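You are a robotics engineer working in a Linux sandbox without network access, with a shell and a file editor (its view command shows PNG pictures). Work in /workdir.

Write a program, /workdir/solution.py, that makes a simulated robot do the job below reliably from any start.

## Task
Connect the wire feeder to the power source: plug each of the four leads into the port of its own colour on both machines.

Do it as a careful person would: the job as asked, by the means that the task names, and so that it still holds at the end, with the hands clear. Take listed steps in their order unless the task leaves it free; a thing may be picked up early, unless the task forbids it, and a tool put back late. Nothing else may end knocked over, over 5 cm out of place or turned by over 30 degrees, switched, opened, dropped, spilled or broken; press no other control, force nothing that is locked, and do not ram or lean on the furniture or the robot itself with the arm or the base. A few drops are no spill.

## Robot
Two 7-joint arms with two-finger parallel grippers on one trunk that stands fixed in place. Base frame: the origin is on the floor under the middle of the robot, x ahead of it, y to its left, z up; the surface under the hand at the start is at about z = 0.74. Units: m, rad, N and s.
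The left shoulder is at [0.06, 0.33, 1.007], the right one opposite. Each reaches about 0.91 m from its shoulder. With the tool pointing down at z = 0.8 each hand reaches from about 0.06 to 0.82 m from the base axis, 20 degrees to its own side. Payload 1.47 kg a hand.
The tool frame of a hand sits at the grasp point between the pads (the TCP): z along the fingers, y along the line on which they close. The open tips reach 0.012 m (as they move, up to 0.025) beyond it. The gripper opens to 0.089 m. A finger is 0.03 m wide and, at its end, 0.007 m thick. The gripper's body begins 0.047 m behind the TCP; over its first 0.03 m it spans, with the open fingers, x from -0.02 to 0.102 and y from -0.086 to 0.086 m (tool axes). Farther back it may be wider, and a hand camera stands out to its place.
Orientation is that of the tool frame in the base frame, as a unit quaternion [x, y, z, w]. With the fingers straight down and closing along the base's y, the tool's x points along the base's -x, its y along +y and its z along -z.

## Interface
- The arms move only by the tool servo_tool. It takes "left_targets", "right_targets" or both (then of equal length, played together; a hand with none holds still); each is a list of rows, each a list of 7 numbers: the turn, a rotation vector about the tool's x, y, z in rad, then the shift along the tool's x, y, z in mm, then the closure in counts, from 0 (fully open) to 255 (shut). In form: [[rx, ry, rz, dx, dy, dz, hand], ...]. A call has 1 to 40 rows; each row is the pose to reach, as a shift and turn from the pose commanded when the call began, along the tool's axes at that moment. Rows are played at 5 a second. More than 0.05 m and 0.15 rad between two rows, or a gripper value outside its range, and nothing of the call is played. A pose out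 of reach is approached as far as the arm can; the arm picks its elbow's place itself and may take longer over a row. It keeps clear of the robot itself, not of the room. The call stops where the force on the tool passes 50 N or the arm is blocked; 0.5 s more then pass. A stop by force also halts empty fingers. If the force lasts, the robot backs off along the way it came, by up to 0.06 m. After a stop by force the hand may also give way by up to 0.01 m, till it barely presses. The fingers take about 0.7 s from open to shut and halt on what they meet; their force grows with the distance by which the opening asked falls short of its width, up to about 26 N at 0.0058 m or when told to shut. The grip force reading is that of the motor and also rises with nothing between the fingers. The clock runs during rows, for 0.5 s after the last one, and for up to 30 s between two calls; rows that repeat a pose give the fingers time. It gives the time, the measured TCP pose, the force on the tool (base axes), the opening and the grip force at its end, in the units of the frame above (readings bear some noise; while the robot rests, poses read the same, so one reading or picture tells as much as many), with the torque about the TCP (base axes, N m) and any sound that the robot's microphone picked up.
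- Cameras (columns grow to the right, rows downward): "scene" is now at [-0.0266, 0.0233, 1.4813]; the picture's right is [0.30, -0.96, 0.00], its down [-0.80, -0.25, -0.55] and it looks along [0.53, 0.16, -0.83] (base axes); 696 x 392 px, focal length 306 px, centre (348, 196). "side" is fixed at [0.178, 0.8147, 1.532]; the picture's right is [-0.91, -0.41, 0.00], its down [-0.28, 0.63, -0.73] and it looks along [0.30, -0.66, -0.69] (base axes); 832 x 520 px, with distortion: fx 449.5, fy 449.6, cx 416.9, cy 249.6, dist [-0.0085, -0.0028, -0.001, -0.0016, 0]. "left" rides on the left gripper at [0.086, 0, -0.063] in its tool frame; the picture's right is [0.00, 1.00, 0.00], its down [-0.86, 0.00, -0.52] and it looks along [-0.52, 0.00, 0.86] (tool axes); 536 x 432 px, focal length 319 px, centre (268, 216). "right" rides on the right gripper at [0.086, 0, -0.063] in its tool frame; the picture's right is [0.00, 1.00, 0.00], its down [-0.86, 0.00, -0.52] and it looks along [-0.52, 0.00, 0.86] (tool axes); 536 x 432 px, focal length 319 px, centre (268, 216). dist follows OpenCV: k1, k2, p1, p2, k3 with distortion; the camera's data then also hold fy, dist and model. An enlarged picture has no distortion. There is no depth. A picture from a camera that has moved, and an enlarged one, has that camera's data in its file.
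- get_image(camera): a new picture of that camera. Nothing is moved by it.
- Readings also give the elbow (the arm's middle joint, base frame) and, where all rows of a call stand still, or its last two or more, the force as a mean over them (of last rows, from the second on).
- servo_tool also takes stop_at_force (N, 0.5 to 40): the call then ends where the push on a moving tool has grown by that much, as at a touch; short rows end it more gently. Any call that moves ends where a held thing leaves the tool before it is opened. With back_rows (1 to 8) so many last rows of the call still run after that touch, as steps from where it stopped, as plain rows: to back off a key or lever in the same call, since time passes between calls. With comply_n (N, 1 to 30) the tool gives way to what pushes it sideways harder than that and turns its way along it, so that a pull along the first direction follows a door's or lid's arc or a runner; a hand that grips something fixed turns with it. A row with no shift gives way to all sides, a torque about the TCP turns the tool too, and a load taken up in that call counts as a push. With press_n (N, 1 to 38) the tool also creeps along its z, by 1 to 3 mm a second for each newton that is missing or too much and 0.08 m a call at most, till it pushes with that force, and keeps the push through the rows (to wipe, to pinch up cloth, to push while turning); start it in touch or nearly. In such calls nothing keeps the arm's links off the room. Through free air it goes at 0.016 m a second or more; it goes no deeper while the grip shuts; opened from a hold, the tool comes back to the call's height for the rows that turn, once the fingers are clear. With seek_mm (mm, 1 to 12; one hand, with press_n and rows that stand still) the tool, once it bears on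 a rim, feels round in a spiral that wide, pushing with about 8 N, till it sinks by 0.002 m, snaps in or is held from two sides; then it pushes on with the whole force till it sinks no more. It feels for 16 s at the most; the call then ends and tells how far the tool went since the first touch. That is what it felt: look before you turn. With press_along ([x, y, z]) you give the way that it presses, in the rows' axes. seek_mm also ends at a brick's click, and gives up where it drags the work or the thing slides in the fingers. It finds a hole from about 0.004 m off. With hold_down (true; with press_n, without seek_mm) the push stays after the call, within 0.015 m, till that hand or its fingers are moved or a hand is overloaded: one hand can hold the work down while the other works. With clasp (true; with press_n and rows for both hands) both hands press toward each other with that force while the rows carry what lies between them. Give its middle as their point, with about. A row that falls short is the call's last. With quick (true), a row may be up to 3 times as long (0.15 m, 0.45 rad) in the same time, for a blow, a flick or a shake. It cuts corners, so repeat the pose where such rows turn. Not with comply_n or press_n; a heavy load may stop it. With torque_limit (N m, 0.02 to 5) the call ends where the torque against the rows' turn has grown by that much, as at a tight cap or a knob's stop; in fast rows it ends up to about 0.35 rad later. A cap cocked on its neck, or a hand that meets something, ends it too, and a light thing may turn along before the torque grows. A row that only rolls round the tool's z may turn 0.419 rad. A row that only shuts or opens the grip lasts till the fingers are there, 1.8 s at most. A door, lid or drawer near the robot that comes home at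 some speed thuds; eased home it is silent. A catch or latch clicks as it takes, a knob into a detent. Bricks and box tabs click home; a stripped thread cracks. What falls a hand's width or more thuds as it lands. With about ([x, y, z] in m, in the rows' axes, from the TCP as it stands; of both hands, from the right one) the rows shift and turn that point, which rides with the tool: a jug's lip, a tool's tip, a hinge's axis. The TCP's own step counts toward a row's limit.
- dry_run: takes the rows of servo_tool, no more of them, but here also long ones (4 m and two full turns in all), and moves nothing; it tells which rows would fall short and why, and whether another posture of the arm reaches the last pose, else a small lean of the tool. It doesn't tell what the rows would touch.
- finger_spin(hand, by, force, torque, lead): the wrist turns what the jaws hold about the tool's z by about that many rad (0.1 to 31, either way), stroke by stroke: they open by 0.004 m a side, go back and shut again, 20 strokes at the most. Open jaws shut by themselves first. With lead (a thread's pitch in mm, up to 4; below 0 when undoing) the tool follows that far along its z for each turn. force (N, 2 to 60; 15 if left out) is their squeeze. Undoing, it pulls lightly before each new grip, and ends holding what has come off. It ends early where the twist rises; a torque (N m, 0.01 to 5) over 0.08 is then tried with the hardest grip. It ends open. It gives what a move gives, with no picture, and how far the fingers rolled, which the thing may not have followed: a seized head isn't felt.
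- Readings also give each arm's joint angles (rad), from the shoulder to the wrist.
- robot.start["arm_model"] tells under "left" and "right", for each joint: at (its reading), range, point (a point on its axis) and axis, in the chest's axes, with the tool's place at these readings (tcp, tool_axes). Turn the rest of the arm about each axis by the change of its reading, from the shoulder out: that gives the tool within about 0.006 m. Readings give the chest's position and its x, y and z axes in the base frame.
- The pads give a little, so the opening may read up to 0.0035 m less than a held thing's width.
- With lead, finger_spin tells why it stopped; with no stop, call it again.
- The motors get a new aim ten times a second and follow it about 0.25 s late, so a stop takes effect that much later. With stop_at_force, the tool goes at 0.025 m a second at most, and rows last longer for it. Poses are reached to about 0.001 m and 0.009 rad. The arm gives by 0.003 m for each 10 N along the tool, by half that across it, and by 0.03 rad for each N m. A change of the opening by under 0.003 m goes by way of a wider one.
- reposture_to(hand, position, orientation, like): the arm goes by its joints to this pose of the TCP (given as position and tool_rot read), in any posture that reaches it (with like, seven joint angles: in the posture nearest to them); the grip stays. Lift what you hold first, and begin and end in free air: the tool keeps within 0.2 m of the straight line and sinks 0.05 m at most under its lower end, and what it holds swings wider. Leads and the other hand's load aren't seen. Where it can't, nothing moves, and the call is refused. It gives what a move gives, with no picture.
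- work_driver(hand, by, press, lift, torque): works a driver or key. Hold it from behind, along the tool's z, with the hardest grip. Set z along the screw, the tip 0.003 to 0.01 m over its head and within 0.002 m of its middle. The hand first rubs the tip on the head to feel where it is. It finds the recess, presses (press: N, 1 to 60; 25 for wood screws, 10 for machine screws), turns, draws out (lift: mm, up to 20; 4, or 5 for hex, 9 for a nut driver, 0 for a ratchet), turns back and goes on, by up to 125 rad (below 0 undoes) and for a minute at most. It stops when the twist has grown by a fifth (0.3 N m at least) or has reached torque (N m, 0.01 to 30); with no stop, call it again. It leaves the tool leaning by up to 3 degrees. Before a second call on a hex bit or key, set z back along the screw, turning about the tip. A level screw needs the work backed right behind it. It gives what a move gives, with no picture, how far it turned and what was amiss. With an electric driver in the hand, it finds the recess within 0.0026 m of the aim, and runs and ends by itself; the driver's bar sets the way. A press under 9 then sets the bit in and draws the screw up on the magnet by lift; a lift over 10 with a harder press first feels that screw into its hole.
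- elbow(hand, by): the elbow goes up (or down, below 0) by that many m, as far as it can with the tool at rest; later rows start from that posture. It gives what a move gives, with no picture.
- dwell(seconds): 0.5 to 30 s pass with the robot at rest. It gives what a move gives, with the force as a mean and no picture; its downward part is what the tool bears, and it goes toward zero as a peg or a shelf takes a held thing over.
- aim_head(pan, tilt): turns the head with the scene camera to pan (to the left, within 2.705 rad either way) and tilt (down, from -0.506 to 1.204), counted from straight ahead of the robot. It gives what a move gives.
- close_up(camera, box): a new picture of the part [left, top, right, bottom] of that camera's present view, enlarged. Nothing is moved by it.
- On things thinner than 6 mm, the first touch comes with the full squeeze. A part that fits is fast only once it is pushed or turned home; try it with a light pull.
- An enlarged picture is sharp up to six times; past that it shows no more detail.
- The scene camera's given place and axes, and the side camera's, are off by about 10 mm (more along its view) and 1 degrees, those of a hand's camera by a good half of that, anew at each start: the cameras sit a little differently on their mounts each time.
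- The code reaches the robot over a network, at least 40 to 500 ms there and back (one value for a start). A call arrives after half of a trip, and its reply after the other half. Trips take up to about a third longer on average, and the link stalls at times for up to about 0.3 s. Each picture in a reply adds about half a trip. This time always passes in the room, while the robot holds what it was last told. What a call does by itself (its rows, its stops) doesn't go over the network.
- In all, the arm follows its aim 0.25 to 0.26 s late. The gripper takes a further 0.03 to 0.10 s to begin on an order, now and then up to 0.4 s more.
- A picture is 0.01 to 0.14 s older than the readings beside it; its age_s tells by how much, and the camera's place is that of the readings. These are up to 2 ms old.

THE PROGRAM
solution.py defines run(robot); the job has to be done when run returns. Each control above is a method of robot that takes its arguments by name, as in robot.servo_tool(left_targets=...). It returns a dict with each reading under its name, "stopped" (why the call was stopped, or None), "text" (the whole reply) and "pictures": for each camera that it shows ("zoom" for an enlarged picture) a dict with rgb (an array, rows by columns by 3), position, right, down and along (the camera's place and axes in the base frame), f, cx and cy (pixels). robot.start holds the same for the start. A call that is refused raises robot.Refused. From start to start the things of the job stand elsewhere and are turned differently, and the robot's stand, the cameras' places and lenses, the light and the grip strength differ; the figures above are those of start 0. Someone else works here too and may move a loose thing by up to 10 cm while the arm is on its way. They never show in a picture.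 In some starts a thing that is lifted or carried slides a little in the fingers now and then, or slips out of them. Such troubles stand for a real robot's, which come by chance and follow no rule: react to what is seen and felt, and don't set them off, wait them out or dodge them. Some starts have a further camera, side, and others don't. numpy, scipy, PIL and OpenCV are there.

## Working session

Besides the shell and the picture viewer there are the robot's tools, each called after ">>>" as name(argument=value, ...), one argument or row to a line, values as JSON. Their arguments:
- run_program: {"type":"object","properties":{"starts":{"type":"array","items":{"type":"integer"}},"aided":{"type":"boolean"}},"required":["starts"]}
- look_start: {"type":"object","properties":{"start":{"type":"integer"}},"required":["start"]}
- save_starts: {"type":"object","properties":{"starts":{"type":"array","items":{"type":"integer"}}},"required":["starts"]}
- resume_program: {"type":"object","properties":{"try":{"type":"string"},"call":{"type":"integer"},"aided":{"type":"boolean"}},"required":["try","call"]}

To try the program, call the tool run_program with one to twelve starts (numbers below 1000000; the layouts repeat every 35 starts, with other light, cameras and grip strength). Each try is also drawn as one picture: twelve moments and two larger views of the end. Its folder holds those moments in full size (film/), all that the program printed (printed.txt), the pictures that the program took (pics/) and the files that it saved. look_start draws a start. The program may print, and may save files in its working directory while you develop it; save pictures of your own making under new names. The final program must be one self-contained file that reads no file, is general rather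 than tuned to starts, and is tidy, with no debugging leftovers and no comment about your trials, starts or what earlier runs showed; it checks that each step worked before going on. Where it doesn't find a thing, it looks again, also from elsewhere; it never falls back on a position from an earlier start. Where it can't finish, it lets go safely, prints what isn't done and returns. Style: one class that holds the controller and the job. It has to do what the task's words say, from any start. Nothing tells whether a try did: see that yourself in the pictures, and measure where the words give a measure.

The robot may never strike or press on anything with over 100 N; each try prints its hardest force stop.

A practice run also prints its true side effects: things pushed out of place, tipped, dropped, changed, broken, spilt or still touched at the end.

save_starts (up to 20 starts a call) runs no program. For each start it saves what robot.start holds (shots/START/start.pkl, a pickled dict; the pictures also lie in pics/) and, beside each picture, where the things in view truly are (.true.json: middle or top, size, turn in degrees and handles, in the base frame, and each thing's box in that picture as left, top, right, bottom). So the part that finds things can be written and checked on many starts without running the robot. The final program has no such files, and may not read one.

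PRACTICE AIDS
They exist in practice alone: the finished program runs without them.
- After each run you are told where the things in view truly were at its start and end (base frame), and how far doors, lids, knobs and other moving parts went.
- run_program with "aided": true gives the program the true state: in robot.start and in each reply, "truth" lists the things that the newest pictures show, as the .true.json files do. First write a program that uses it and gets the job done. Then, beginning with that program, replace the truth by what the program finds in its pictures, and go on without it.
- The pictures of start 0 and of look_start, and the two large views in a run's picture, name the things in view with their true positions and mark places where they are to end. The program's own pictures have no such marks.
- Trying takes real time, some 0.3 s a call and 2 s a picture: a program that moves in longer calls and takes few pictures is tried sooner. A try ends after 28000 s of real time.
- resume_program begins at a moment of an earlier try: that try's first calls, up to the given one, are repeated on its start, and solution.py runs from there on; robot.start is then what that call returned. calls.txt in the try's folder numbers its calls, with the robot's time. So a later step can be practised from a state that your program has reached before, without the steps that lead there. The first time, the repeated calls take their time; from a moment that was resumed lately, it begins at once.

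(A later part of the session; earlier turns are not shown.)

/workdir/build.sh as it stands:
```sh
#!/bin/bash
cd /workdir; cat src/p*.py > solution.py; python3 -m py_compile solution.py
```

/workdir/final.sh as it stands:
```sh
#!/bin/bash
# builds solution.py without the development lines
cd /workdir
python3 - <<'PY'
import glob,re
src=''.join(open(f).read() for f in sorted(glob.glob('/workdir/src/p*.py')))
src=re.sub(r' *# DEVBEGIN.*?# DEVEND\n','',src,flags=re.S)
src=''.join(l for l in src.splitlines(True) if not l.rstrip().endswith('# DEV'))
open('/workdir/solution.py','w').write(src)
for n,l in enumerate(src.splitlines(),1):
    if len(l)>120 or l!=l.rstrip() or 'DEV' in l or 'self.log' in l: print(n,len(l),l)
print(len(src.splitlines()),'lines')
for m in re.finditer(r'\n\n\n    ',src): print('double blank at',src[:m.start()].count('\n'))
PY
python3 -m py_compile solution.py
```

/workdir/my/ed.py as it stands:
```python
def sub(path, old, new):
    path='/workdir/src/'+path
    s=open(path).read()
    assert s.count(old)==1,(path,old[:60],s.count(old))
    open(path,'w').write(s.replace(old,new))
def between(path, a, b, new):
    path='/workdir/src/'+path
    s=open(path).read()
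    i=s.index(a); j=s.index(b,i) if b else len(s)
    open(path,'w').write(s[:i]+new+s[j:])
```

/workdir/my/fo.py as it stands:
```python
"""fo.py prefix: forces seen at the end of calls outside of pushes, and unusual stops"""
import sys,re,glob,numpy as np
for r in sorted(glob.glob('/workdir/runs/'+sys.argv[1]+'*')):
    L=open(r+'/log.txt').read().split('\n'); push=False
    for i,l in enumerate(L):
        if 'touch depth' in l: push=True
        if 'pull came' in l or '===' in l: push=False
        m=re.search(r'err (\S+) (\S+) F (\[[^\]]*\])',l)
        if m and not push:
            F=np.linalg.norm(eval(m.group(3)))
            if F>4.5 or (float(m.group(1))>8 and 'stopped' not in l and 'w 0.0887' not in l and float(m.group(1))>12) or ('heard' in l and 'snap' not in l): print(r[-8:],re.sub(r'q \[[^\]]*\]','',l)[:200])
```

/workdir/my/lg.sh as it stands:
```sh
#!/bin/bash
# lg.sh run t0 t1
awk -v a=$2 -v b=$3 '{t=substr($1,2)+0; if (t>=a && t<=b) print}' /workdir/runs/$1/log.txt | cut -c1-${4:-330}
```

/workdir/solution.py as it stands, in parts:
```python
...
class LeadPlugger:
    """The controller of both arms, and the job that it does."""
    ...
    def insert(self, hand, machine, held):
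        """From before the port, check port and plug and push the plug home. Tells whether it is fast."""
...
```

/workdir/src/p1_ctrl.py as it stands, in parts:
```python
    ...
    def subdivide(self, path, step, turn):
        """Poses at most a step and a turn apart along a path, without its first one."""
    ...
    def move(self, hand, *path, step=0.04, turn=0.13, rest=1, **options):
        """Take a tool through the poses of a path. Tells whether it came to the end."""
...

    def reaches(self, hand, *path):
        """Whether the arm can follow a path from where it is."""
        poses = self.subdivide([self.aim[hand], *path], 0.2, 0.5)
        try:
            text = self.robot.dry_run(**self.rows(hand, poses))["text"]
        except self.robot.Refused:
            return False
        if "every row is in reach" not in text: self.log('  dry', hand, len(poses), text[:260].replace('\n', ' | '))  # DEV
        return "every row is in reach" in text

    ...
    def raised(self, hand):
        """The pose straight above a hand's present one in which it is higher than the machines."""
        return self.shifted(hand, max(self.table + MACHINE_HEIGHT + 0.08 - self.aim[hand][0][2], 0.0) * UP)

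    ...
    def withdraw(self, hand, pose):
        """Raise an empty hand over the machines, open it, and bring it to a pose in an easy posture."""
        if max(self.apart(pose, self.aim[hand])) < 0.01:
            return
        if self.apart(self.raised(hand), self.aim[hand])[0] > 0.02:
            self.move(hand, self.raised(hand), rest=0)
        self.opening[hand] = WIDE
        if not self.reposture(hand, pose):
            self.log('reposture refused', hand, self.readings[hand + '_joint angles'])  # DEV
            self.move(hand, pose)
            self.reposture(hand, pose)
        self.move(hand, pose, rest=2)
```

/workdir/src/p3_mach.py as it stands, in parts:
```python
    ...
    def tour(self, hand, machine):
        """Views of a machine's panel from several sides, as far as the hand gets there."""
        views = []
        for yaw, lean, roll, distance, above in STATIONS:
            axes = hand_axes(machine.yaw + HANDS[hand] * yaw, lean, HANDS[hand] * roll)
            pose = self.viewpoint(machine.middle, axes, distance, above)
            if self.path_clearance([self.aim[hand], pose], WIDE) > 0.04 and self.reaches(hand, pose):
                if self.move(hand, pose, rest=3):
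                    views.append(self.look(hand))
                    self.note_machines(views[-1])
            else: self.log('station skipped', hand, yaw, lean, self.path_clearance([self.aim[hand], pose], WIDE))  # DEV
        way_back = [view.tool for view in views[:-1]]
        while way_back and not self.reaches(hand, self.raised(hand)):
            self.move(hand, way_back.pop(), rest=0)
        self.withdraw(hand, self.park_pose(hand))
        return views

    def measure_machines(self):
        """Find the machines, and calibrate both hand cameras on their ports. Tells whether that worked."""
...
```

>>> run_program(
  starts=[39,40,51,52,53,54,55,57,58,63,67],
)

```text
start 39: the program ran to its end; ended at 585 s after 350 calls; force stops 0; side effects: none; picture: runs/025_start39/film.png
truly, at the start (base frame, m): blue water hose middle [0.297, 0.161, 0.744]; blue plug middle [0.313, 0.463, 0.747], turned -3.0 degrees; blue plug middle [0.281, -0.141, 0.747], turned 177.0 degrees; yellow gas hose middle [0.398, 0.131, 0.743]; yellow plug middle [0.408, 0.432, 0.747], turned -2.0 degrees; yellow plug middle [0.388, -0.17, 0.747], turned -179.0 degrees; black power cable middle [0.437, -0.007, 0.744]; black plug middle [0.513, 0.284, 0.749], turned -21.0 degrees; black plug middle [0.419, -0.308, 0.749], turned -177.0 degrees; red return hose middle [0.513, 0.173, 0.744]; red plug middle [0.561, 0.471, 0.747], turned -10.0 degrees; red plug middle [0.459, -0.124, 0.747], turned 170.0 degrees
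truly, at the end (base frame, m): blue water hose middle [0.452, 0.076, 0.773]; blue plug middle [0.578, 0.268, 0.79], turned -90.0 degrees; blue plug middle [0.575, -0.12, 0.79], turned -85.0 degrees; yellow gas hose middle [0.419, 0.08, 0.762]; yellow plug middle [0.579, 0.14, 0.79], turned -90.0 degrees; yellow plug middle [0.561, 0.006, 0.79], turned -83.0 degrees; black power cable middle [0.453, 0.137, 0.763]; black plug middle [0.578, 0.332, 0.79], turned -89.0 degrees; black plug middle [0.567, -0.057, 0.79], turned -85.0 degrees; red return hose middle [0.461, 0.007, 0.76]; red plug middle [0.578, 0.204, 0.79], turned -89.0 degrees; red plug middle [0.58, -0.184, 0.79], turned -85.0 degrees; white sample box lid flap middle [0.417, -0.6, 0.741], turned to 0.0 degrees (shut 90.0, open 0.0)
truly, parts that move: white sample box lid flap turns from 90 (shut) to 0 (open) degrees: 0 at the start, 0 to 0 on the way, 0 at the end
Done: all four leads are seated in both machines.
setbacks [{'red': 1, 'black': 1}, {'black': 1}]

start 40: the program ran to its end; ended at 619 s after 386 calls; force stops 0; side effects: none; picture: runs/025_start40/film.png
truly, at the start (base frame, m): blue water hose middle [0.332, -0.083, 0.744]; blue plug middle [0.326, 0.219, 0.747], turned 1.0 degrees; blue plug middle [0.339, -0.385, 0.747], turned -179.0 degrees; yellow gas hose middle [0.428, -0.02, 0.743]; yellow plug middle [0.425, 0.281, 0.747], turned 0.0 degrees; yellow plug middle [0.429, -0.323, 0.747], turned -180.0 degrees; black power cable middle [0.528, 0.019, 0.746]; black plug middle [0.47, 0.315, 0.749], turned 10.0 degrees; black plug middle [0.584, -0.277, 0.749], turned -169.0 degrees; red return hose middle [0.513, 0.118, 0.744]; red plug middle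 [0.482, 0.418, 0.747], turned 6.0 degrees; red plug middle [0.54, -0.182, 0.747], turned -174.0 degrees
truly, at the end (base frame, m): blue water hose middle [0.471, 0.036, 0.77]; blue plug middle [0.602, 0.221, 0.79], turned -70.0 degrees; blue plug middle [0.61, -0.142, 0.79], turned -94.0 degrees; yellow gas hose middle [0.479, 0.045, 0.766]; yellow plug middle [0.645, 0.101, 0.79], turned -72.0 degrees; yellow plug middle [0.619, -0.014, 0.79], turned -92.0 degrees; black power cable middle [0.466, 0.089, 0.763]; black plug middle [0.58, 0.281, 0.79], turned -70.0 degrees; black plug middle [0.616, -0.078, 0.79], turned -93.0 degrees; red return hose middle [0.485, -0.032, 0.761]; red plug middle [0.623, 0.161, 0.79], turned -70.0 degrees; red plug middle [0.608, -0.206, 0.79], turned -94.0 degrees
truly, parts that move: white sample box lid flap turns from 90 (shut) to 0 (open) degrees: 0 at the start, 0 to 0 on the way, 0 at the end
Done: all four leads are seated in both machines.
setbacks [{'red': 3}, {'black': 2}]

start 51: the program ran to its end; ended at 917 s after 487 calls; force stops 0; side effects: none; picture: runs/025_start51/film.png
truly, at the start (base frame, m): blue water hose middle [0.273, 0.044, 0.744]; blue plug middle [0.308, 0.345, 0.747], turned -3.0 degrees; blue plug middle [0.263, -0.258, 0.747], turned -171.0 degrees; yellow gas hose middle [0.342, -0.028, 0.745]; yellow plug middle [0.478, 0.227, 0.748], turned -45.0 degrees; yellow plug middle [0.301, -0.323, 0.747], turned -179.0 degrees; black power cable middle [0.413, -0.011, 0.744]; black plug middle [0.42, 0.291, 0.749], turned -1.0 degrees; black plug middle [0.402, -0.312, 0.749], turned 178.0 degrees; red return hose middle [0.46, 0.111, 0.744]; red plug middle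 [0.465, 0.413, 0.747], turned -1.0 degrees; red plug middle [0.451, -0.19, 0.747], turned 179.0 degrees; wire feeder middle [0.656, -0.16, 0.835], turned -106.0 degrees; power source middle [0.658, 0.196, 0.855], turned -91.0 degrees
truly, at the end (base frame, m): blue water hose middle [0.385, 0.058, 0.765]; blue plug middle [0.515, 0.23, 0.79], turned -90.0 degrees; blue plug middle [0.509, -0.152, 0.79], turned -105.0 degrees; yellow gas hose middle [0.443, 0.081, 0.768]; yellow plug middle [0.513, 0.102, 0.79], turned -92.0 degrees; yellow plug middle [0.544, -0.029, 0.79], turned -106.0 degrees; black power cable middle [0.4, 0.098, 0.763]; black plug middle [0.515, 0.293, 0.79], turned -89.0 degrees; black plug middle [0.526, -0.091, 0.789], turned -105.0 degrees; red return hose middle [0.391, -0.014, 0.767]; red plug middle [0.514, 0.166, 0.79], turned -91.0 degrees; red plug middle [0.492, -0.214, 0.79], turned -105.0 degrees; white sample box lid flap middle [0.417, -0.649, 0.741], turned to 0.0 degrees (shut 90.0, open 0.0)
truly, parts that move: white sample box lid flap turns from 90 (shut) to 0 (open) degrees: 0 at the start, 0 to 0 on the way, 0 at the end; white sample box left lid wing turns from 90 (shut) to 0 (open) degrees: 0 at the start, 0 to 0 on the way, 0 at the end
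Done: all four leads are seated in both machines.
setbacks [{'red': 2, 'black': 2, 'yellow': 1}, {'red': 3}]

start 52: the program ran to its end; ended at 540 s after 308 calls; force stops 0; side effects: none; picture: runs/025_start52/film.png
truly, at the start (base frame, m): blue water hose middle [0.287, 0.017, 0.744]; blue plug middle [0.268, 0.318, 0.747], turned 4.0 degrees; blue plug middle [0.307, -0.285, 0.747], turned -176.0 degrees; yellow gas hose middle [0.397, -0.019, 0.743]; yellow plug middle [0.368, 0.28, 0.747], turned 1.0 degrees; yellow plug middle [0.432, -0.319, 0.747], turned -177.0 degrees; black power cable middle [0.394, -0.045, 0.746]; black plug middle [0.426, 0.256, 0.749], turned -5.0 degrees; black plug middle [0.356, -0.345, 0.749], turned 172.0 degrees; red return hose middle [0.451, 0.086, 0.744]; red plug middle [0.457, 0.388, 0.747], turned -2.0 degrees; red plug middle [0.44, -0.216, 0.747], turned 178.0 degrees
truly, at the end (base frame, m): blue water hose middle [0.427, 0.039, 0.767]; blue plug middle [0.569, 0.211, 0.79], turned -79.0 degrees; blue plug middle [0.559, -0.143, 0.79], turned -96.0 degrees; yellow gas hose middle [0.439, 0.054, 0.765]; yellow plug middle [0.594, 0.086, 0.79], turned -80.0 degrees; yellow plug middle [0.571, -0.016, 0.79], turned -95.0 degrees; black power cable middle [0.426, 0.097, 0.764]; black plug middle [0.556, 0.274, 0.789], turned -79.0 degrees; black plug middle [0.565, -0.079, 0.79], turned -96.0 degrees; red return hose middle [0.435, -0.026, 0.761]; red plug middle [0.581, 0.149, 0.79], turned -79.0 degrees; red plug middle [0.552, -0.207, 0.79], turned -96.0 degrees
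truly, parts that move: white sample box lid flap turns from 90 (shut) to 0 (open) degrees: 0 at the start, 0 to 0 on the way, 0 at the end
Done: all four leads are seated in both machines.
setbacks [{}, {'red': 1}]

start 53: the program ran to its end; ended at 758 s after 388 calls; force stops 0; side effects: none; picture: runs/025_start53/film.png
truly, at the start (base frame, m): blue water hose middle [0.37, 0.028, 0.745]; blue plug middle [0.292, 0.319, 0.748], turned 26.0 degrees; blue plug middle [0.41, -0.271, 0.747], turned -170.0 degrees; yellow gas hose middle [0.32, 0.047, 0.743]; yellow plug middle [0.363, 0.347, 0.747], turned 0.0 degrees; yellow plug middle [0.272, -0.252, 0.747], turned 174.0 degrees; black power cable middle [0.359, 0.019, 0.746]; black plug middle [0.386, 0.32, 0.749], turned -5.0 degrees; black plug middle [0.312, -0.279, 0.749], turned 169.0 degrees; red return hose middle [0.474, 0.018, 0.744]; red plug middle [0.43, 0.317, 0.747], turned 8.0 degrees; red plug middle [0.514, -0.281, 0.747], turned -172.0 degrees; wire feeder middle [0.648, -0.069, 0.835], turned -93.0 degrees
truly, at the end (base frame, m): blue water hose middle [0.401, 0.14, 0.768]; blue plug middle [0.503, 0.294, 0.79], turned -93.0 degrees; blue plug middle [0.503, -0.092, 0.79], turned -97.0 degrees; yellow gas hose middle [0.36, 0.132, 0.765]; yellow plug middle [0.499, 0.166, 0.79], turned -93.0 degrees; yellow plug middle [0.511, 0.035, 0.79], turned -93.0 degrees; black power cable middle [0.399, 0.138, 0.775]; black plug middle [0.505, 0.356, 0.79], turned -88.0 degrees; black plug middle [0.506, -0.029, 0.79], turned -92.0 degrees; red return hose middle [0.379, 0.042, 0.76]; red plug middle [0.501, 0.229, 0.79], turned -91.0 degrees; red plug middle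 [0.5, -0.157, 0.79], turned -94.0 degrees; white sample box lid flap middle [0.417, -0.599, 0.741], turned to 0.0 degrees (shut 90.0, open 0.0)
truly, parts that move: white sample box lid flap turns from 90 (shut) to 0 (open) degrees: 0 at the start, 0 to 0 on the way, 0 at the end; white sample box right lid wing turns from 90 (shut) to 0 (open) degrees: 0 at the start, 0 to 0 on the way, 0 at the end; white sample box lid turns from 90 (shut) to 0 (open) degrees: 0 at the start, 0 to 0 on the way, 0 at the end
Done: all four leads are seated in both machines.
setbacks [{'red': 1, 'black': 1}, {'red': 4}]

start 54: the program ran to its end; ended at 568 s after 335 calls; force stops 0; side effects: none; picture: runs/025_start54/film.png
truly, at the start (base frame, m): blue water hose middle [0.32, 0.051, 0.745]; blue plug middle [0.322, 0.353, 0.747], turned 1.0 degrees; blue plug middle [0.323, -0.252, 0.747], turned -179.0 degrees; yellow gas hose middle [0.32, 0.054, 0.743]; yellow plug middle [0.256, 0.344, 0.747], turned 4.0 degrees; yellow plug middle [0.383, -0.238, 0.747], turned -169.0 degrees; black power cable middle [0.412, -0.009, 0.744]; black plug middle [0.399, 0.293, 0.749], turned 2.0 degrees; black plug middle [0.42, -0.311, 0.749], turned -178.0 degrees; red return hose middle [0.457, 0.035, 0.744]; red plug middle [0.452, 0.337, 0.747], turned 1.0 degrees; red plug middle [0.457, -0.267, 0.747], turned -179.0 degrees; power source middle [0.638, 0.205, 0.855], turned -80.0 degrees; wire feeder middle [0.651, -0.131, 0.835], turned -86.0 degrees
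truly, at the end (base frame, m): blue water hose middle [0.374, 0.003, 0.773]; blue plug middle [0.492, 0.212, 0.79], turned 100.0 degrees; blue plug middle [0.51, -0.172, 0.79], turned 93.0 degrees; yellow gas hose middle [0.354, 0.022, 0.766]; yellow plug middle [0.513, 0.086, 0.79], turned -81.0 degrees; yellow plug middle [0.502, -0.044, 0.79], turned -86.0 degrees; black power cable middle [0.37, 0.074, 0.762]; black plug middle [0.481, 0.274, 0.79], turned -79.0 degrees; black plug middle [0.506, -0.108, 0.79], turned -87.0 degrees; red return hose middle [0.381, -0.054, 0.769]; red plug middle [0.503, 0.149, 0.79], turned 100.0 degrees; red plug middle [0.514, -0.236, 0.79], turned 97.0 degrees; white sample box lid flap middle [0.417, -0.649, 0.741], turned to 0.0 degrees (shut 90.0, open 0.0)
truly, parts that move: white sample box lid flap turns from 90 (shut) to 0 (open) degrees: 0 at the start, 0 to 0 on the way, 0 at the end; white sample box left lid wing turns from 90 (shut) to 0 (open) degrees: 0 at the start, 0 to 0 on the way, 0 at the end
Done: all four leads are seated in both machines.
setbacks [{'red': 1}, {'red': 1}]

start 55: the program ran to its end; ended at 576 s after 322 calls; force stops 0; side effects: none; picture: runs/025_start55/film.png
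truly, at the start (base frame, m): blue water hose middle [0.339, 0.13, 0.744]; blue plug middle [0.36, 0.431, 0.747], turned -4.0 degrees; blue plug middle [0.319, -0.172, 0.747], turned 176.0 degrees; yellow gas hose middle [0.366, 0.03, 0.743]; yellow plug middle [0.377, 0.331, 0.747], turned -2.0 degrees; yellow plug middle [0.352, -0.272, 0.747], turned 178.0 degrees; black power cable middle [0.565, 0.104, 0.744]; black plug middle [0.561, 0.407, 0.749], turned 1.0 degrees; black plug middle [0.566, -0.197, 0.749], turned -179.0 degrees; red return hose middle [0.489, 0.113, 0.744]; red plug middle [0.481, 0.415, 0.747], turned 1.0 degrees; red plug middle [0.491, -0.189, 0.747], turned -179.0 degrees
truly, at the end (base frame, m): blue water hose middle [0.475, 0.151, 0.769]; blue plug middle [0.607, 0.338, 0.79], turned -77.0 degrees; blue plug middle [0.601, -0.054, 0.79], turned -102.0 degrees; yellow gas hose middle [0.479, 0.16, 0.765]; yellow plug middle [0.635, 0.214, 0.79], turned -78.0 degrees; yellow plug middle [0.628, 0.071, 0.79], turned -102.0 degrees; black power cable middle [0.477, 0.206, 0.762]; black plug middle [0.591, 0.4, 0.789], turned -76.0 degrees; black plug middle [0.614, 0.009, 0.789], turned -102.0 degrees; red return hose middle [0.479, 0.086, 0.763]; red plug middle [0.621, 0.276, 0.79], turned -77.0 degrees; red plug middle [0.588, -0.116, 0.79], turned -102.0 degrees; white sample box lid flap middle [0.467, -0.549, 0.741], turned to 0.0 degrees (shut 90.0, open 0.0); white sample box left lid wing middle [0.363, -0.647, 0.741], turned to 0.0 degrees (shut 90.0, open 0.0)
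truly, parts that move: white sample box lid flap turns from 90 (shut) to 0 (open) degrees: 0 at the start, 0 to 0 on the way, 0 at the end; white sample box left lid wing turns from 90 (shut) to 0 (open) degrees: 0 at the start, 0 to 0 on the way, 0 at the end; white sample box lid turns from 90 (shut) to 0 (open) degrees: 0 at the start, 0 to 0 on the way, 0 at the end
Done: all four leads are seated in both machines.
setbacks [{'black': 1}, {}]

start 57: the program ran to its end; ended at 893 s after 517 calls; force stops 0; side effects: none; picture: runs/025_start57/film.png
truly, at the start (base frame, m): blue water hose middle [0.354, 0.213, 0.744]; blue plug middle [0.38, 0.514, 0.747], turned -5.0 degrees; blue plug middle [0.328, -0.088, 0.747], turned 175.0 degrees; yellow gas hose middle [0.374, 0.066, 0.743]; yellow plug middle [0.431, 0.363, 0.747], turned -11.0 degrees; yellow plug middle [0.314, -0.23, 0.747], turned 169.0 degrees; black power cable middle [0.516, 0.061, 0.744]; black plug middle [0.534, 0.364, 0.749], turned 0.0 degrees; black plug middle [0.479, -0.239, 0.749], turned 173.0 degrees; red return hose middle [0.495, 0.142, 0.745]; red plug middle [0.475, 0.444, 0.747], turned 3.0 degrees; red plug middle [0.531, -0.157, 0.748], turned -167.0 degrees
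truly, at the end (base frame, m): blue water hose middle [0.433, 0.142, 0.764]; blue plug middle [0.573, 0.331, 0.79], turned -87.0 degrees; blue plug middle [0.54, -0.064, 0.79], turned -93.0 degrees; yellow gas hose middle [0.411, 0.151, 0.764]; yellow plug middle [0.58, 0.204, 0.79], turned -87.0 degrees; yellow plug middle [0.545, 0.064, 0.79], turned -91.0 degrees; black power cable middle [0.436, 0.205, 0.762]; black plug middle [0.569, 0.395, 0.79], turned -86.0 degrees; black plug middle [0.542, 0.001, 0.789], turned -93.0 degrees; red return hose middle [0.435, 0.075, 0.764]; red plug middle [0.576, 0.267, 0.79], turned -86.0 degrees; red plug middle [0.538, -0.128, 0.79], turned -94.0 degrees; white sample box lid flap middle [0.467, -0.549, 0.741], turned to 0.0 degrees (shut 90.0, open 0.0); white sample box left lid wing middle [0.363, -0.647, 0.741], turned to 0.0 degrees (shut 90.0, open 0.0)
truly, parts that move: white sample box lid flap turns from 90 (shut) to 0 (open) degrees: 0 at the start, 0 to 0 on the way, 0 at the end; white sample box left lid wing turns from 90 (shut) to 0 (open) degrees: 0 at the start, 0 to 0 on the way, 0 at the end
Done: all four leads are seated in both machines.
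setbacks [{'black': 1, 'yellow': 1}, {'red': 2, 'black': 1}]

start 58: the program ran to its end; ended at 590 s after 335 calls; force stops 0; side effects: none; picture: runs/025_start58/film.png
truly, at the start (base frame, m): blue water hose middle [0.345, 0.153, 0.745]; blue plug middle [0.263, 0.444, 0.747], turned 14.0 degrees; blue plug middle [0.438, -0.135, 0.747], turned -161.0 degrees; yellow gas hose middle [0.289, 0.124, 0.743]; yellow plug middle [0.351, 0.417, 0.747], turned -16.0 degrees; yellow plug middle [0.239, -0.173, 0.747], turned 168.0 degrees; black power cable middle [0.401, 0.124, 0.746]; black plug middle [0.407, 0.425, 0.749], turned -2.0 degrees; black plug middle [0.379, -0.176, 0.749], turned 174.0 degrees; red return hose middle [0.463, 0.095, 0.744]; red plug middle [0.46, 0.398, 0.747], turned 0.0 degrees; red plug middle [0.461, -0.206, 0.747], turned -180.0 degrees
truly, at the end (base frame, m): blue water hose middle [0.408, 0.192, 0.765]; blue plug middle [0.541, 0.381, 0.79], turned -78.0 degrees; blue plug middle [0.532, -0.009, 0.79], turned -101.0 degrees; yellow gas hose middle [0.408, 0.194, 0.766]; yellow plug middle [0.567, 0.256, 0.79], turned -78.0 degrees; yellow plug middle [0.556, 0.116, 0.79], turned -101.0 degrees; black power cable middle [0.409, 0.25, 0.763]; black plug middle [0.528, 0.443, 0.79], turned -78.0 degrees; black plug middle [0.544, 0.054, 0.79], turned -101.0 degrees; red return hose middle [0.412, 0.13, 0.762]; red plug middle [0.554, 0.318, 0.79], turned -78.0 degrees; red plug middle [0.52, -0.072, 0.79], turned -101.0 degrees; white sample box lid flap middle [0.417, -0.5, 0.741], turned to 0.0 degrees (shut 90.0, open 0.0); white sample box left lid wing middle [0.313, -0.597, 0.741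], turned to 0.0 degrees (shut 90.0, open 0.0); white sample box lid middle [0.417, -0.6, 0.741], turned to 0.0 degrees (shut 90.0, open 0.0)
truly, parts that move: white sample box lid flap turns from 90 (shut) to 0 (open) degrees: 0 at the start, 0 to 0 on the way, 0 at the end; white sample box left lid wing turns from 90 (shut) to 0 (open) degrees: 0 at the start, 0 to 0 on the way, 0 at the end; white sample box lid turns from 90 (shut) to 0 (open) degrees: 0 at the start, 0 to 0 on the way, 0 at the end; white sample box right lid wing turns from 90 (shut) to 0 (open) degrees: 0 at the start, 0 to 0 on the way, 0 at the end
Done: all four leads are seated in both machines.
setbacks [{}, {'red': 1, 'blue': 1}]

start 63: the program ran to its end; ended at 560 s after 338 calls; force stops 0; side effects: none; picture: runs/025_start63/film.png
truly, at the start (base frame, m): blue water hose middle [0.412, -0.016, 0.744]; blue plug middle [0.388, 0.285, 0.747], turned 5.0 degrees; blue plug middle [0.437, -0.316, 0.747], turned -175.0 degrees; yellow gas hose middle [0.546, 0.026, 0.743]; yellow plug middle [0.58, 0.326, 0.747], turned -5.0 degrees; yellow plug middle [0.513, -0.274, 0.747], turned 174.0 degrees; black power cable middle [0.56, 0.123, 0.746]; black plug middle [0.544, 0.423, 0.749], turned -1.0 degrees; black plug middle [0.57, -0.178, 0.749], turned 180.0 degrees; red return hose middle [0.631, 0.095, 0.744]; red plug middle [0.627, 0.397, 0.747], turned 0.0 degrees; red plug middle [0.631, -0.207, 0.747], turned -180.0 degrees
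truly, at the end (base frame, m): blue water hose middle [0.564, 0.088, 0.772]; blue plug middle [0.671, 0.296, 0.79], turned -75.0 degrees; blue plug middle [0.71, -0.098, 0.79], turned -86.0 degrees; yellow gas hose middle [0.55, 0.082, 0.762]; yellow plug middle [0.703, 0.172, 0.79], turned -75.0 degrees; yellow plug middle [0.702, 0.029, 0.79], turned -86.0 degrees; black power cable middle [0.558, 0.146, 0.766]; black plug middle [0.655, 0.358, 0.79], turned -74.0 degrees; black plug middle [0.706, -0.034, 0.79], turned -87.0 degrees; red return hose middle [0.582, 0.021, 0.761]; red plug middle [0.688, 0.234, 0.79], turned -75.0 degrees; red plug middle [0.715, -0.162, 0.79], turned -87.0 degrees
truly, parts that move: white sample box lid flap turns from 90 (shut) to 0 (open) degrees: 0 at the start, 0 to 0 on the way, 0 at the end; white sample box right lid wing turns from 90 (shut) to 0 (open) degrees: 0 at the start, 0 to 0 on the way, 0 at the end; white sample box left lid wing turns from 90 (shut) to 0 (open) degrees: 0 at the start, 0 to 0 on the way, 0 at the end
Done: all four leads are seated in both machines.
setbacks [{'red': 1, 'yellow': 1}, {}]

start 67: the program ran to its end; ended at 646 s after 382 calls; force stops 0; side effects: none; picture: runs/025_start67/film.png
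truly, at the start (base frame, m): blue water hose middle [0.324, 0.03, 0.744]; blue plug middle [0.369, 0.328, 0.747], turned -8.0 degrees; blue plug middle [0.28, -0.269, 0.747], turned 172.0 degrees; yellow gas hose middle [0.467, 0.106, 0.743]; yellow plug middle [0.407, 0.402, 0.747], turned 11.0 degrees; yellow plug middle [0.533, -0.189, 0.747], turned -166.0 degrees; black power cable middle [0.448, 0.062, 0.746]; black plug middle [0.434, 0.363, 0.749], turned -1.0 degrees; black plug middle [0.453, -0.239, 0.749], turned 179.0 degrees; red return hose middle [0.523, 0.169, 0.744]; red plug middle [0.518, 0.471, 0.747], turned -1.0 degrees; red plug middle [0.518, -0.133, 0.755], turned 177.0 degrees; power source middle [0.7, 0.321, 0.855], turned -78.0 degrees
truly, at the end (base frame, m): blue water hose middle [0.436, 0.15, 0.77]; blue plug middle [0.553, 0.322, 0.79], turned -78.0 degrees; blue plug middle [0.591, -0.037, 0.79], turned -108.0 degrees; yellow gas hose middle [0.457, 0.128, 0.764]; yellow plug middle [0.58, 0.198, 0.79], turned -79.0 degrees; yellow plug middle [0.632, 0.084, 0.79], turned -107.0 degrees; black power cable middle [0.441, 0.193, 0.772]; black plug middle [0.54, 0.385, 0.79], turned 102.0 degrees; black plug middle [0.611, 0.024, 0.79], turned 72.0 degrees; red return hose middle [0.437, 0.099, 0.761]; red plug middle [0.567, 0.26, 0.79], turned -78.0 degrees; red plug middle [0.57, -0.097, 0.79], turned -109.0 degrees; white sample box lid flap middle [0.467, -0.549, 0.741], turned to 0.0 degrees (shut 90.0, open 0.0); white sample box left lid wing middle [0.363, -0.647, 0.741], turned to 0.0 degrees (shut 90.0, open 0.0)
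truly, parts that move: white sample box lid flap turns from 90 (shut) to 0 (open) degrees: 0 at the start, 0 to 0 on the way, 0 at the end; white sample box left lid wing turns from 90 (shut) to 0 (open) degrees: 0 at the start, 0 to 0 on the way, 0 at the end; white sample box right lid wing turns from 90 (shut) to 0 (open) degrees: 0 at the start, 0 to 0 on the way, 0 at the end; white sample box lid turns from 90 (shut) to 0 (open) degrees: 0 at the start, 0 to 0 on the way, 0 at the end
Done: all four leads are seated in both machines.
setbacks [{'red': 1}, {'red': 1, 'yellow': 2, 'black': 1}]
```

```bash
cd /workdir; rm -rf src_bak3; cp -r src src_bak3; python3 my/ev.py 025 -q | cut -c1-300; python3 my/fo.py 025 | cut -c1-220 | head -50
```

```text
025_start39
   BLOCKED[20.8] [53.2] k1 LAY left red [0.560,0.470] 80 spot [0.560,0.470] by [-0.045,-0.015] L 0.0 ahead 0.0 lean 0.0 clutter 0 => not in
   pushes [18, 18, 18, 14, 18, 18, 18, 18] ports 8 gap -0.3 0.6 clear 0.49 col 0.89 []
025_start40
   [136.8] k7 LAY left red [0.489,0.317] 77 spot [0.489,0.317] by [0.03,-0.075] L 0.0 ahead 0.0 lean 0.0 clutter 0 NO GRIP(k8) => not in
   [154.2] k9 LAY left red [0.490,0.317] 77 spot [0.490,0.317] by [0.016,-0.075] L 0.0 ahead 0.011 lean 0.0 clutter 0 NO GRIP(k10) => not in
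   [288.0] k20 deliver left black push 26 depth 0.015 True(k23) => IN
   pushes [18, 18, 18, 18, 18, 18, 14] ports 8 gap -0.7 0.9 clear 0.5 col 0.94 []
025_start51
   [342.0] k20 LAY left black [0.436,0.4] 83 spot [0.395,0.229] by [-0.010,-0.175] L 0.186 ahead 0.0 lean 0.0 clutter 32 NO GRIP(k21) => not in
   [406.3] k24 deliver left black hover(k25 cl64 mv0.003) => IN
   [497.1] k30 deliver right red SEEK at 0.0017(k33) => IN
   pushes [18, 18, 22, 18, 18, 18, 18, 18] ports 8 gap -0.8 0.8 clear 0.5 col 0.79 []
025_start52
   pushes [14, 18, 18, 18, 18, 18, 18, 18] ports 8 gap -0.4 0.4 clear 0.51 col 0.79 []
025_start53
   [188.8] k9 LAY right red [0.460,-0.272] -75 spot [0.460,-0.272] by [-0.09,0.015] L 0.0 ahead 0.0 lean 0.0 clutter 0 OUT[207.1] => not in
   [217.5] k11 LAY right red [0.460,-0.273] -74 spot [0.460,-0.273] by [-0.09,0.015] L 0.0 ahead 0.0 lean 0.0 clutter 0 OUT[234.2] => not in
   pushes [18, 18, 18, 18, 18, 18, 18, 14] ports 8 gap -0.4 0.2 clear 0.5 col 0.93 []
025_start54
   pushes [18, 18, 18, 18, 18, 18, 18, 18] ports 8 gap -0.5 -0.1 clear 0.52 col 0.84 []
025_start55
   pushes [14, 14, 18, 18, 18, 18, 18, 18] ports 8 gap -0.7 1.1 clear 0.53 col 0.74 [(-0.7, 0.55, 0.74, '39')]
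025_start57
   pushes [18, 18, 14, 18, 18, 22, 18, 18] ports 8 gap -0.8 0.7 clear 0.51 col 0.89 []
025_start58
   [142.4] k7 deliver right red SEEK at 0.0006(k10) => IN
   pushes [18, 22, 18, 18, 18, 18, 18, 18] ports 8 gap -0.8 -0.0 clear 0.48 col 0.9 []
025_start63
   pushes [18, 18, 18, 18, 14, 18, 18, 18] ports 8 gap -0.6 0.4 clear 0.52 col 0.9 []
025_start67
   pushes [18, 14, 18, 18, 18, 18, 18, 18] ports 8 gap -0.6 0.5 clear 0.53 col 0.67 [(0.5, 0.59, 0.67, '47')]
_start40 [167.0]    . l [0.4948, 0.3272, 0.7789] err 4.4 0.004 F [-0.2, 0.6, 7.9] w 0.0 
_start51 [629.8]    . l [0.3878, 0.2826, 0.8081] err 3.3 0.007 F [4.6, -1.8, -1.6] w 0.0045 
_start51 [630.8]    . l [0.3877, 0.2827, 0.8081] err 3.3 0.007 F [3.7, -2.5, -2.3] w 0.0045 
_start51 [633.8]    . l [0.3889, 0.2821, 0.7694] err 4.2 0.007 F [4.6, -1.8, 1.7] w 0.0045 
_start54 [237.8]    . l [0.3799, 0.3591, 0.7667] err 1.9 0.003 F [-1.5, -2.4, 3.6] w 0.0232 
_start57 [137.1]    . l [0.4711, 0.014, 0.7652] err 1.3 0.001 F [-1.2, 1.7, 4.1] w 0.0168 
```

```bash
cd /workdir && my/lg.sh 025_start39 16 26 300 | grep -v ^ports; sed -n 14,30p runs/025_start39/calls.txt; echo; my/lg.sh 025_start53 188 262 170 | grep -v "kept\|errands\|plans\|rests"
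```

```text
[16.5]    . l [0.416, 0.0896, 0.9042] err 2.8 0.004 F [0.8, 0.2, -0.4] w 0.0888 q [-0.7, -1.0, 1.6, 2.4, 0.0, 0.7, 1.4]
[19.4]    . l [0.4479, 0.1989, 0.8763] err 2.9 0.002 F [0.1, 0.5, 0.6] w 0.0888 q [-0.8, -1.4, 1.7, 2.9, -0.4, -0.3, 2.2]
[19.4]   dry left 2 left hand would fall short: row 1, 2 (row 1: the arm would meet the robot's body; short by 0.011 m and 0.14 rad; another posture of the arm reaches the last pose)
[19.4] station skipped left 0.0 0.88 0.1006
[19.4]   dry left 2 left hand would fall short: row 1, 2 (row 1: the arm would meet the robot's body; short by 0.08 m and 0.489 rad; another posture of the arm reaches the last pose)
[19.4] station skipped left -0.55 1.05 0.0935
[20.8]    . l [0.4478, 0.1974, 0.8831] err 166.9 0.003 F [0.6, -0.3, -0.5] w 0.0888 q [-0.7, -1.4, 1.7, 2.9, -0.4, -0.3, 2.1] stops so far: 1 stopped in row 2 (left hand): the arm was blocked (arm near the robot's body); the commanded pose is now the m
[25.6]    . l [0.3297, 0.46, 1.1395] err 0.6 0.002 F [-0.4, 0.3, 0.6] w 0.0888 q [-0.1, -0.8, -0.2, 2.3, -0.1, 1.4, -0.3] stops so far: 1
14 16.5 s servo_tool
15 16.6 s get_image
16 16.8 s dry_run
17 19.4 s servo_tool
18 19.5 s get_image
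19 19.7 s dry_run
20 19.8 s dry_run
21 19.9 s dry_run
22 20.8 s servo_tool
23 24.4 s reposture_to
24 25.6 s servo_tool
25 25.7 s dry_run
26 29.1 s servo_tool
27 29.2 s get_image
28 29.4 s dry_run
29 32.2 s servo_tool
30 32.3 s get_image

[188.8]    . l [0.3326, 0.3788, 1.0984] err 0.4 0.002 F [0.7, 0.7, 0.0] w 0.0889 q [-0.4, -1.0, 0.1, 2.5, 0.2, 1.3, -0.4]
[188.8] lay out right red [0.4601, -0.272] -75 spot [0.4601, -0.272] by [-0.09, 0.015] L 0.0 ahead 0.0 lean 0.0 clutter 0
[195.8]    . r [0.4597, -0.2718, 0.8097] err 0.9 0.002 F [0.2, -0.5, 0.4] w 0.0235 q [-0.0, 0.1, 0.2, 2.5, -0.0, 0.6, 1.5]
[195.8] centre 0.0 0.9525 clutter 0
[198.5]    . r [0.4596, -0.271, 0.7805] err 1.5 0.002 F [0.1, 0.4, 0.8] w 0.0235 q [-0.0, 0.1, 0.1, 2.5, -0.0, 0.5, 1.5]
[201.3]    . r [0.4595, -0.271, 0.7652] err 1.2 0.002 F [0.2, 0.3, 0.6] w 0.0235 q [0.0, 0.2, 0.1, 2.5, -0.1, 0.5, 1.5]
[202.8]    . r [0.4597, -0.2719, 0.7653] err 1.5 0.002 F [-0.3, -0.1, 0.3] w 0.0235 q [0.0, 0.2, 0.1, 2.5, -0.1, 0.5, 1.5]
[204.4]    . r [0.4597, -0.2719, 0.7655] err 1.5 0.002 F [0.3, -0.2, 0.2] w 0.0149 q [0.0, 0.2, 0.1, 2.5, -0.1, 0.5, 1.5]
[207.1]    . r [0.46, -0.2725, 0.8059] err 91.2 0.179 F [0.4, 0.0, 0.0] w 0.0 q [-0.0, 0.1, 0.1, 2.5, -0.0, 0.6, 1.5] stopped in row 4 (right hand): the held thing left t
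[208.5]    . r [0.4401, -0.2708, 0.8053] err 0.8 0.000 F [-0.3, 0.4, -0.4] w 0.0 q [0.0, 0.0, 0.2, 2.6, -0.0, 0.6, 1.5]
[210.3]    . r [0.4402, -0.2721, 0.8055] err 0.9 0.000 F [0.8, -0.3, 0.5] w 0.022 q [0.0, 0.0, 0.2, 2.6, -0.0, 0.6, 1.5]
[211.9]    . r [0.4401, -0.2709, 0.8511] err 0.6 0.002 F [0.1, -0.2, 0.5] w 0.022 q [0.0, -0.1, 0.2, 2.5, 0.0, 0.7, 1.5]
[211.9] ===  red not in
[213.7]    . r [0.4398, -0.2724, 1.0502] err 1.1 0.002 F [0.3, -0.2, -0.7] w 0.0598 q [-0.0, -0.3, 0.1, 2.1, 0.0, 1.3, 1.4]
[217.5]    . r [0.3324, -0.1814, 1.098] err 0.4 0.002 F [0.9, 0.5, -0.1] w 0.0889 q [0.4, -0.9, 0.1, 2.5, -0.1, 1.2, 0.6]
[217.5] lay out right red [0.4604, -0.2731] -74 spot [0.4604, -0.2731] by [-0.09, 0.015] L 0.0 ahead 0.0 lean 0.0 clutter 0
[224.2]    . r [0.4609, -0.2733, 0.8097] err 0.9 0.006 F [-0.5, -0.1, -0.3] w 0.0236 q [0.0, 0.1, 0.1, 2.5, -0.0, 0.6, 1.4]
[224.2] centre 0.0 0.9506 clutter 0
[226.9]    . r [0.4603, -0.2732, 0.7816] err 0.2 0.006 F [-0.4, 0.2, 0.6] w 0.0236 q [0.0, 0.1, 0.1, 2.5, -0.0, 0.5, 1.5]
[229.7]    . r [0.4608, -0.2728, 0.7654] err 0.5 0.006 F [-0.7, 1.0, 1.0] w 0.0241 q [0.0, 0.2, 0.1, 2.5, -0.1, 0.5, 1.5]
[231.3]    . r [0.4607, -0.2728, 0.7654] err 0.4 0.006 F [0.3, -0.1, 1.5] w 0.0147 q [0.0, 0.2, 0.1, 2.5, -0.1, 0.5, 1.5]
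[234.2]    . r [0.4565, -0.2725, 0.8056] err 87.3 0.203 F [0.6, -0.1, -0.2] w 0.0001 q [0.0, 0.1, 0.1, 2.5, -0.0, 0.6, 1.5] stopped in row 4 (right hand): the held thing 
[235.6]    . r [0.4366, -0.271, 0.805] err 0.9 0.000 F [-0.1, -0.5, -0.3] w 0.0001 q [0.0, 0.0, 0.1, 2.6, -0.0, 0.6, 1.5]
[237.2]    . r [0.4369, -0.2711, 0.8052] err 0.5 0.000 F [-0.6, -0.9, 0.3] w 0.022 q [0.0, 0.0, 0.1, 2.6, -0.0, 0.6, 1.5]
[238.8]    . r [0.4369, -0.2711, 0.8508] err 0.5 0.002 F [0.1, 0.3, -0.8] w 0.022 q [0.0, -0.1, 0.1, 2.5, 0.0, 0.7, 1.4]
[238.8] ===  red not in
[240.6]    . r [0.437, -0.2716, 1.0494] err 0.5 0.003 F [0.6, -1.3, 0.2] w 0.0598 q [0.0, -0.3, 0.1, 2.1, 0.0, 1.3, 1.4]
[244.5]    . r [0.3322, -0.1813, 1.0983] err 0.1 0.002 F [0.1, -0.2, -0.4] w 0.0888 q [0.4, -0.9, 0.2, 2.5, -0.1, 1.2, 0.6]
[244.5] lay out right red [0.4599, -0.2731] -74 spot [0.4599, -0.2731] by [-0.09, 0.06] L 0.0 ahead -0.0 lean 0.0 clutter 0
[252.0]    . r [0.4589, -0.2725, 0.81] err 1.2 0.003 F [-0.8, -0.4, 0.0] w 0.0237 q [0.9, 0.1, -0.8, 2.5, 0.1, 0.6, -1.8]
[252.0] centre -0.001 0.9609 clutter 0
[254.8]    . r [0.4605, -0.2731, 0.7813] err 0.4 0.003 F [-0.2, 0.0, 0.2] w 0.0237 q [0.9, 0.2, -0.7, 2.5, 0.3, 0.5, -1.9]
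[257.7]    . r [0.4605, -0.2727, 0.7652] err 0.3 0.003 F [0.3, 0.2, 0.2] w 0.0237 q [0.9, 0.3, -0.7, 2.5, 0.3, 0.5, -2.0]
[259.3]    . r [0.4604, -0.2727, 0.7653] err 0.3 0.003 F [0.3, -0.4, -0.3] w 0.0148 q [0.9, 0.3, -0.7, 2.5, 0.3, 0.5, -2.0]
```

```bash
cd /workdir && python3 - <<'E'
import sys; sys.path.insert(0,'my')
from ed import *
sub('p1_ctrl.py','''    def reaches(self, hand, *path):
        """Whether the arm can follow a path from where it is."""
        poses = self.subdivide([self.aim[hand], *path], 0.2, 0.5)''','''    def reaches(self, hand, *path, step=0.2):
        """Whether the arm can follow a path from where it is."""
        poses = self.subdivide([self.aim[hand], *path], step, 0.5)''')
sub('p3_mach.py','self.reaches(hand, self.raised(hand))','self.reaches(hand, self.raised(hand), step=0.02)')
E
./build.sh; cat >> solution.py <<'E'


def run(robot):
    print(LeadPlugger(robot).measure_machines())
E
```

```text
(no output)
```

>>> resume_program(
  try="025_start39",
  call=1,
)

```text
start 39: the program ran to its end; ended at 48 s after 43 calls; force stops 0; side effects: none; picture: runs/026_start39/film.png
truly, at the start (base frame, m): blue water hose middle [0.297, 0.161, 0.744]; blue plug middle [0.313, 0.463, 0.747], turned -3.0 degrees; blue plug middle [0.281, -0.141, 0.747], turned 177.0 degrees; yellow gas hose middle [0.398, 0.131, 0.743]; yellow plug middle [0.408, 0.432, 0.747], turned -2.0 degrees; yellow plug middle [0.388, -0.17, 0.747], turned -179.0 degrees; black power cable middle [0.437, -0.007, 0.744]; black plug middle [0.513, 0.284, 0.749], turned -21.0 degrees; black plug middle [0.419, -0.308, 0.749], turned -177.0 degrees; red return hose middle [0.513, 0.173, 0.744]; red plug middle [0.561, 0.471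, 0.747], turned -10.0 degrees; red plug middle [0.459, -0.124, 0.747], turned 170.0 degrees
truly, at the end (base frame, m): blue water hose middle [0.297, 0.161, 0.744]; blue plug middle [0.313, 0.463, 0.747], turned -3.0 degrees; blue plug middle [0.281, -0.141, 0.747], turned 177.0 degrees; yellow gas hose middle [0.398, 0.131, 0.743]; yellow plug middle [0.408, 0.432, 0.747], turned -2.0 degrees; yellow plug middle [0.388, -0.17, 0.747], turned -179.0 degrees; black power cable middle [0.437, -0.007, 0.744]; black plug middle [0.513, 0.284, 0.749], turned -21.0 degrees; black plug middle [0.419, -0.308, 0.749], turned -177.0 degrees; red return hose middle [0.513, 0.173, 0.744]; red plug middle [0.561, 0.471, 0.747], turned -10.0 degrees; red plug middle [0.459, -0.124, 0.747], turned 170.0 degrees; white sample box lid flap middle [0.417, -0.6, 0.741], turned to 0.0 degrees (shut 90.0, open 0.0)
truly, parts that move: white sample box lid flap turns from 90 (shut) to 0 (open) degrees: 0 at the start, 0 to 0 on the way, 0 at the end
True
```

```bash
cd /workdir && my/lg.sh 026_start39 16 36 300 | grep -v ^ports
```

```text
[16.7]    . l [0.4171, 0.0901, 0.904] err 3.2 0.004 F [1.0, 0.2, 0.4] w 0.0888 q [-0.7, -1.0, 1.6, 2.4, 0.0, 0.7, 1.4]
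[19.5]    . l [0.4479, 0.1993, 0.8767] err 3.8 0.004 F [0.4, 0.8, -0.2] w 0.0888 q [-0.8, -1.4, 1.7, 2.9, -0.4, -0.3, 2.2]
[19.5]   dry left 2 left hand would fall short: row 1, 2 (row 1: the arm would meet the robot's body; short by 0.01 m and 0.14 rad; another posture of the arm reaches the last pose)
[19.5] station skipped left 0.0 0.88 0.1004
[19.5]   dry left 2 left hand would fall short: row 1, 2 (row 1: the arm would meet the robot's body; short by 0.081 m and 0.489 rad; another posture of the arm reaches the last pose)
[19.5] station skipped left -0.55 1.05 0.0935
[22.1]    . l [0.4466, 0.1958, 1.0513] err 1.4 0.008 F [-1.4, 0.0, 0.1] w 0.0888 q [-0.3, -1.0, 0.8, 2.8, -0.9, 0.2, 1.9]
[26.6]    . l [0.3299, 0.4596, 1.1401] err 0.4 0.002 F [0.3, 0.3, 0.2] w 0.0888 q [-0.1, -0.8, -0.2, 2.2, -0.1, 1.4, -0.3]
[30.1]    . r [0.3548, -0.0803, 1.0092] err 2.5 0.006 F [0.3, -0.9, 0.1] w 0.089 q [-0.1, -1.0, 0.9, 2.7, 0.4, 0.7, 0.6]
[33.2]    . r [0.4019, 0.0331, 0.9033] err 1.8 0.003 F [-0.1, 0.3, -0.5] w 0.089 q [-0.8, -0.9, 1.8, 2.1, -0.1, 0.9, 1.6]
[35.6]    . r [0.4503, -0.0699, 0.8765] err 3.6 0.006 F [0.2, -0.1, 0.4] w 0.089 q [-0.7, -1.3, 1.7, 2.7, -0.3, -0.0, 2.1]
```

```bash
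cd /workdir && cp src_bak3/p1_ctrl.py src/ && python3 - <<'E'
import sys; sys.path.insert(0,'my')
from ed import *
sub('p3_mach.py','self.reaches(hand, self.raised(hand), step=0.02)','self.move(hand, self.raised(hand), rest=0)')
E
./final.sh; python3 my/lint.py; grep -c "station skipped" runs/02[45]_*/log.txt | tr '\n' ' '; grep -h "calib" runs/02[45]_*/log.txt | awk '{print $1,$3,$6}' | tr '\n' ';'
```

```text
1407 lines
unused fn __init__
undefined self attrs set() unused methods {'__init__', 'run'}
runs/024_start35/log.txt:1 runs/024_start38/log.txt:2 runs/024_start39/log.txt:2 runs/024_start40/log.txt:0 runs/024_start41/log.txt:2 runs/024_start42/log.txt:2 runs/024_start43/log.txt:0 runs/024_start45/log.txt:1 runs/024_start46/log.txt:1 runs/024_start47/log.txt:0 runs/025_start39/log.txt:2 runs/025_start40/log.txt:0 runs/025_start51/log.txt:0 runs/025_start52/log.txt:2 runs/025_start53/log.txt:2 runs/025_start54/log.txt:1 runs/025_start55/log.txt:0 runs/025_start57/log.txt:0 runs/025_start58/log.txt:3 runs/025_start63/log.txt:0 runs/025_start67/log.txt:1 [64.7] 57 0.1633;[55.0] 49 0.1364;[46.9] 52 0.1265;[51.9] 63 0.1888;[45.8] 49 0.1655;[44.6] 51 0.1524;[63.0] 65 0.1436;[53.7] 57 0.1411;[47.5] 59 0.2053;[64.8] 64 0.1759;[46.5] 52 0.1149;[52.0] 63 0.1838;[65.7] 62 0.1592;[48.3] 52 0.1487;[58.6] 52 0.1867;[50.8] 55 0.1202;[59.8] 59 0.1476;[63.1] 63 0.1579;[50.9] 46 0.1471;[51.6] 61 0.1684;[51.3] 57 0.1176;
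```

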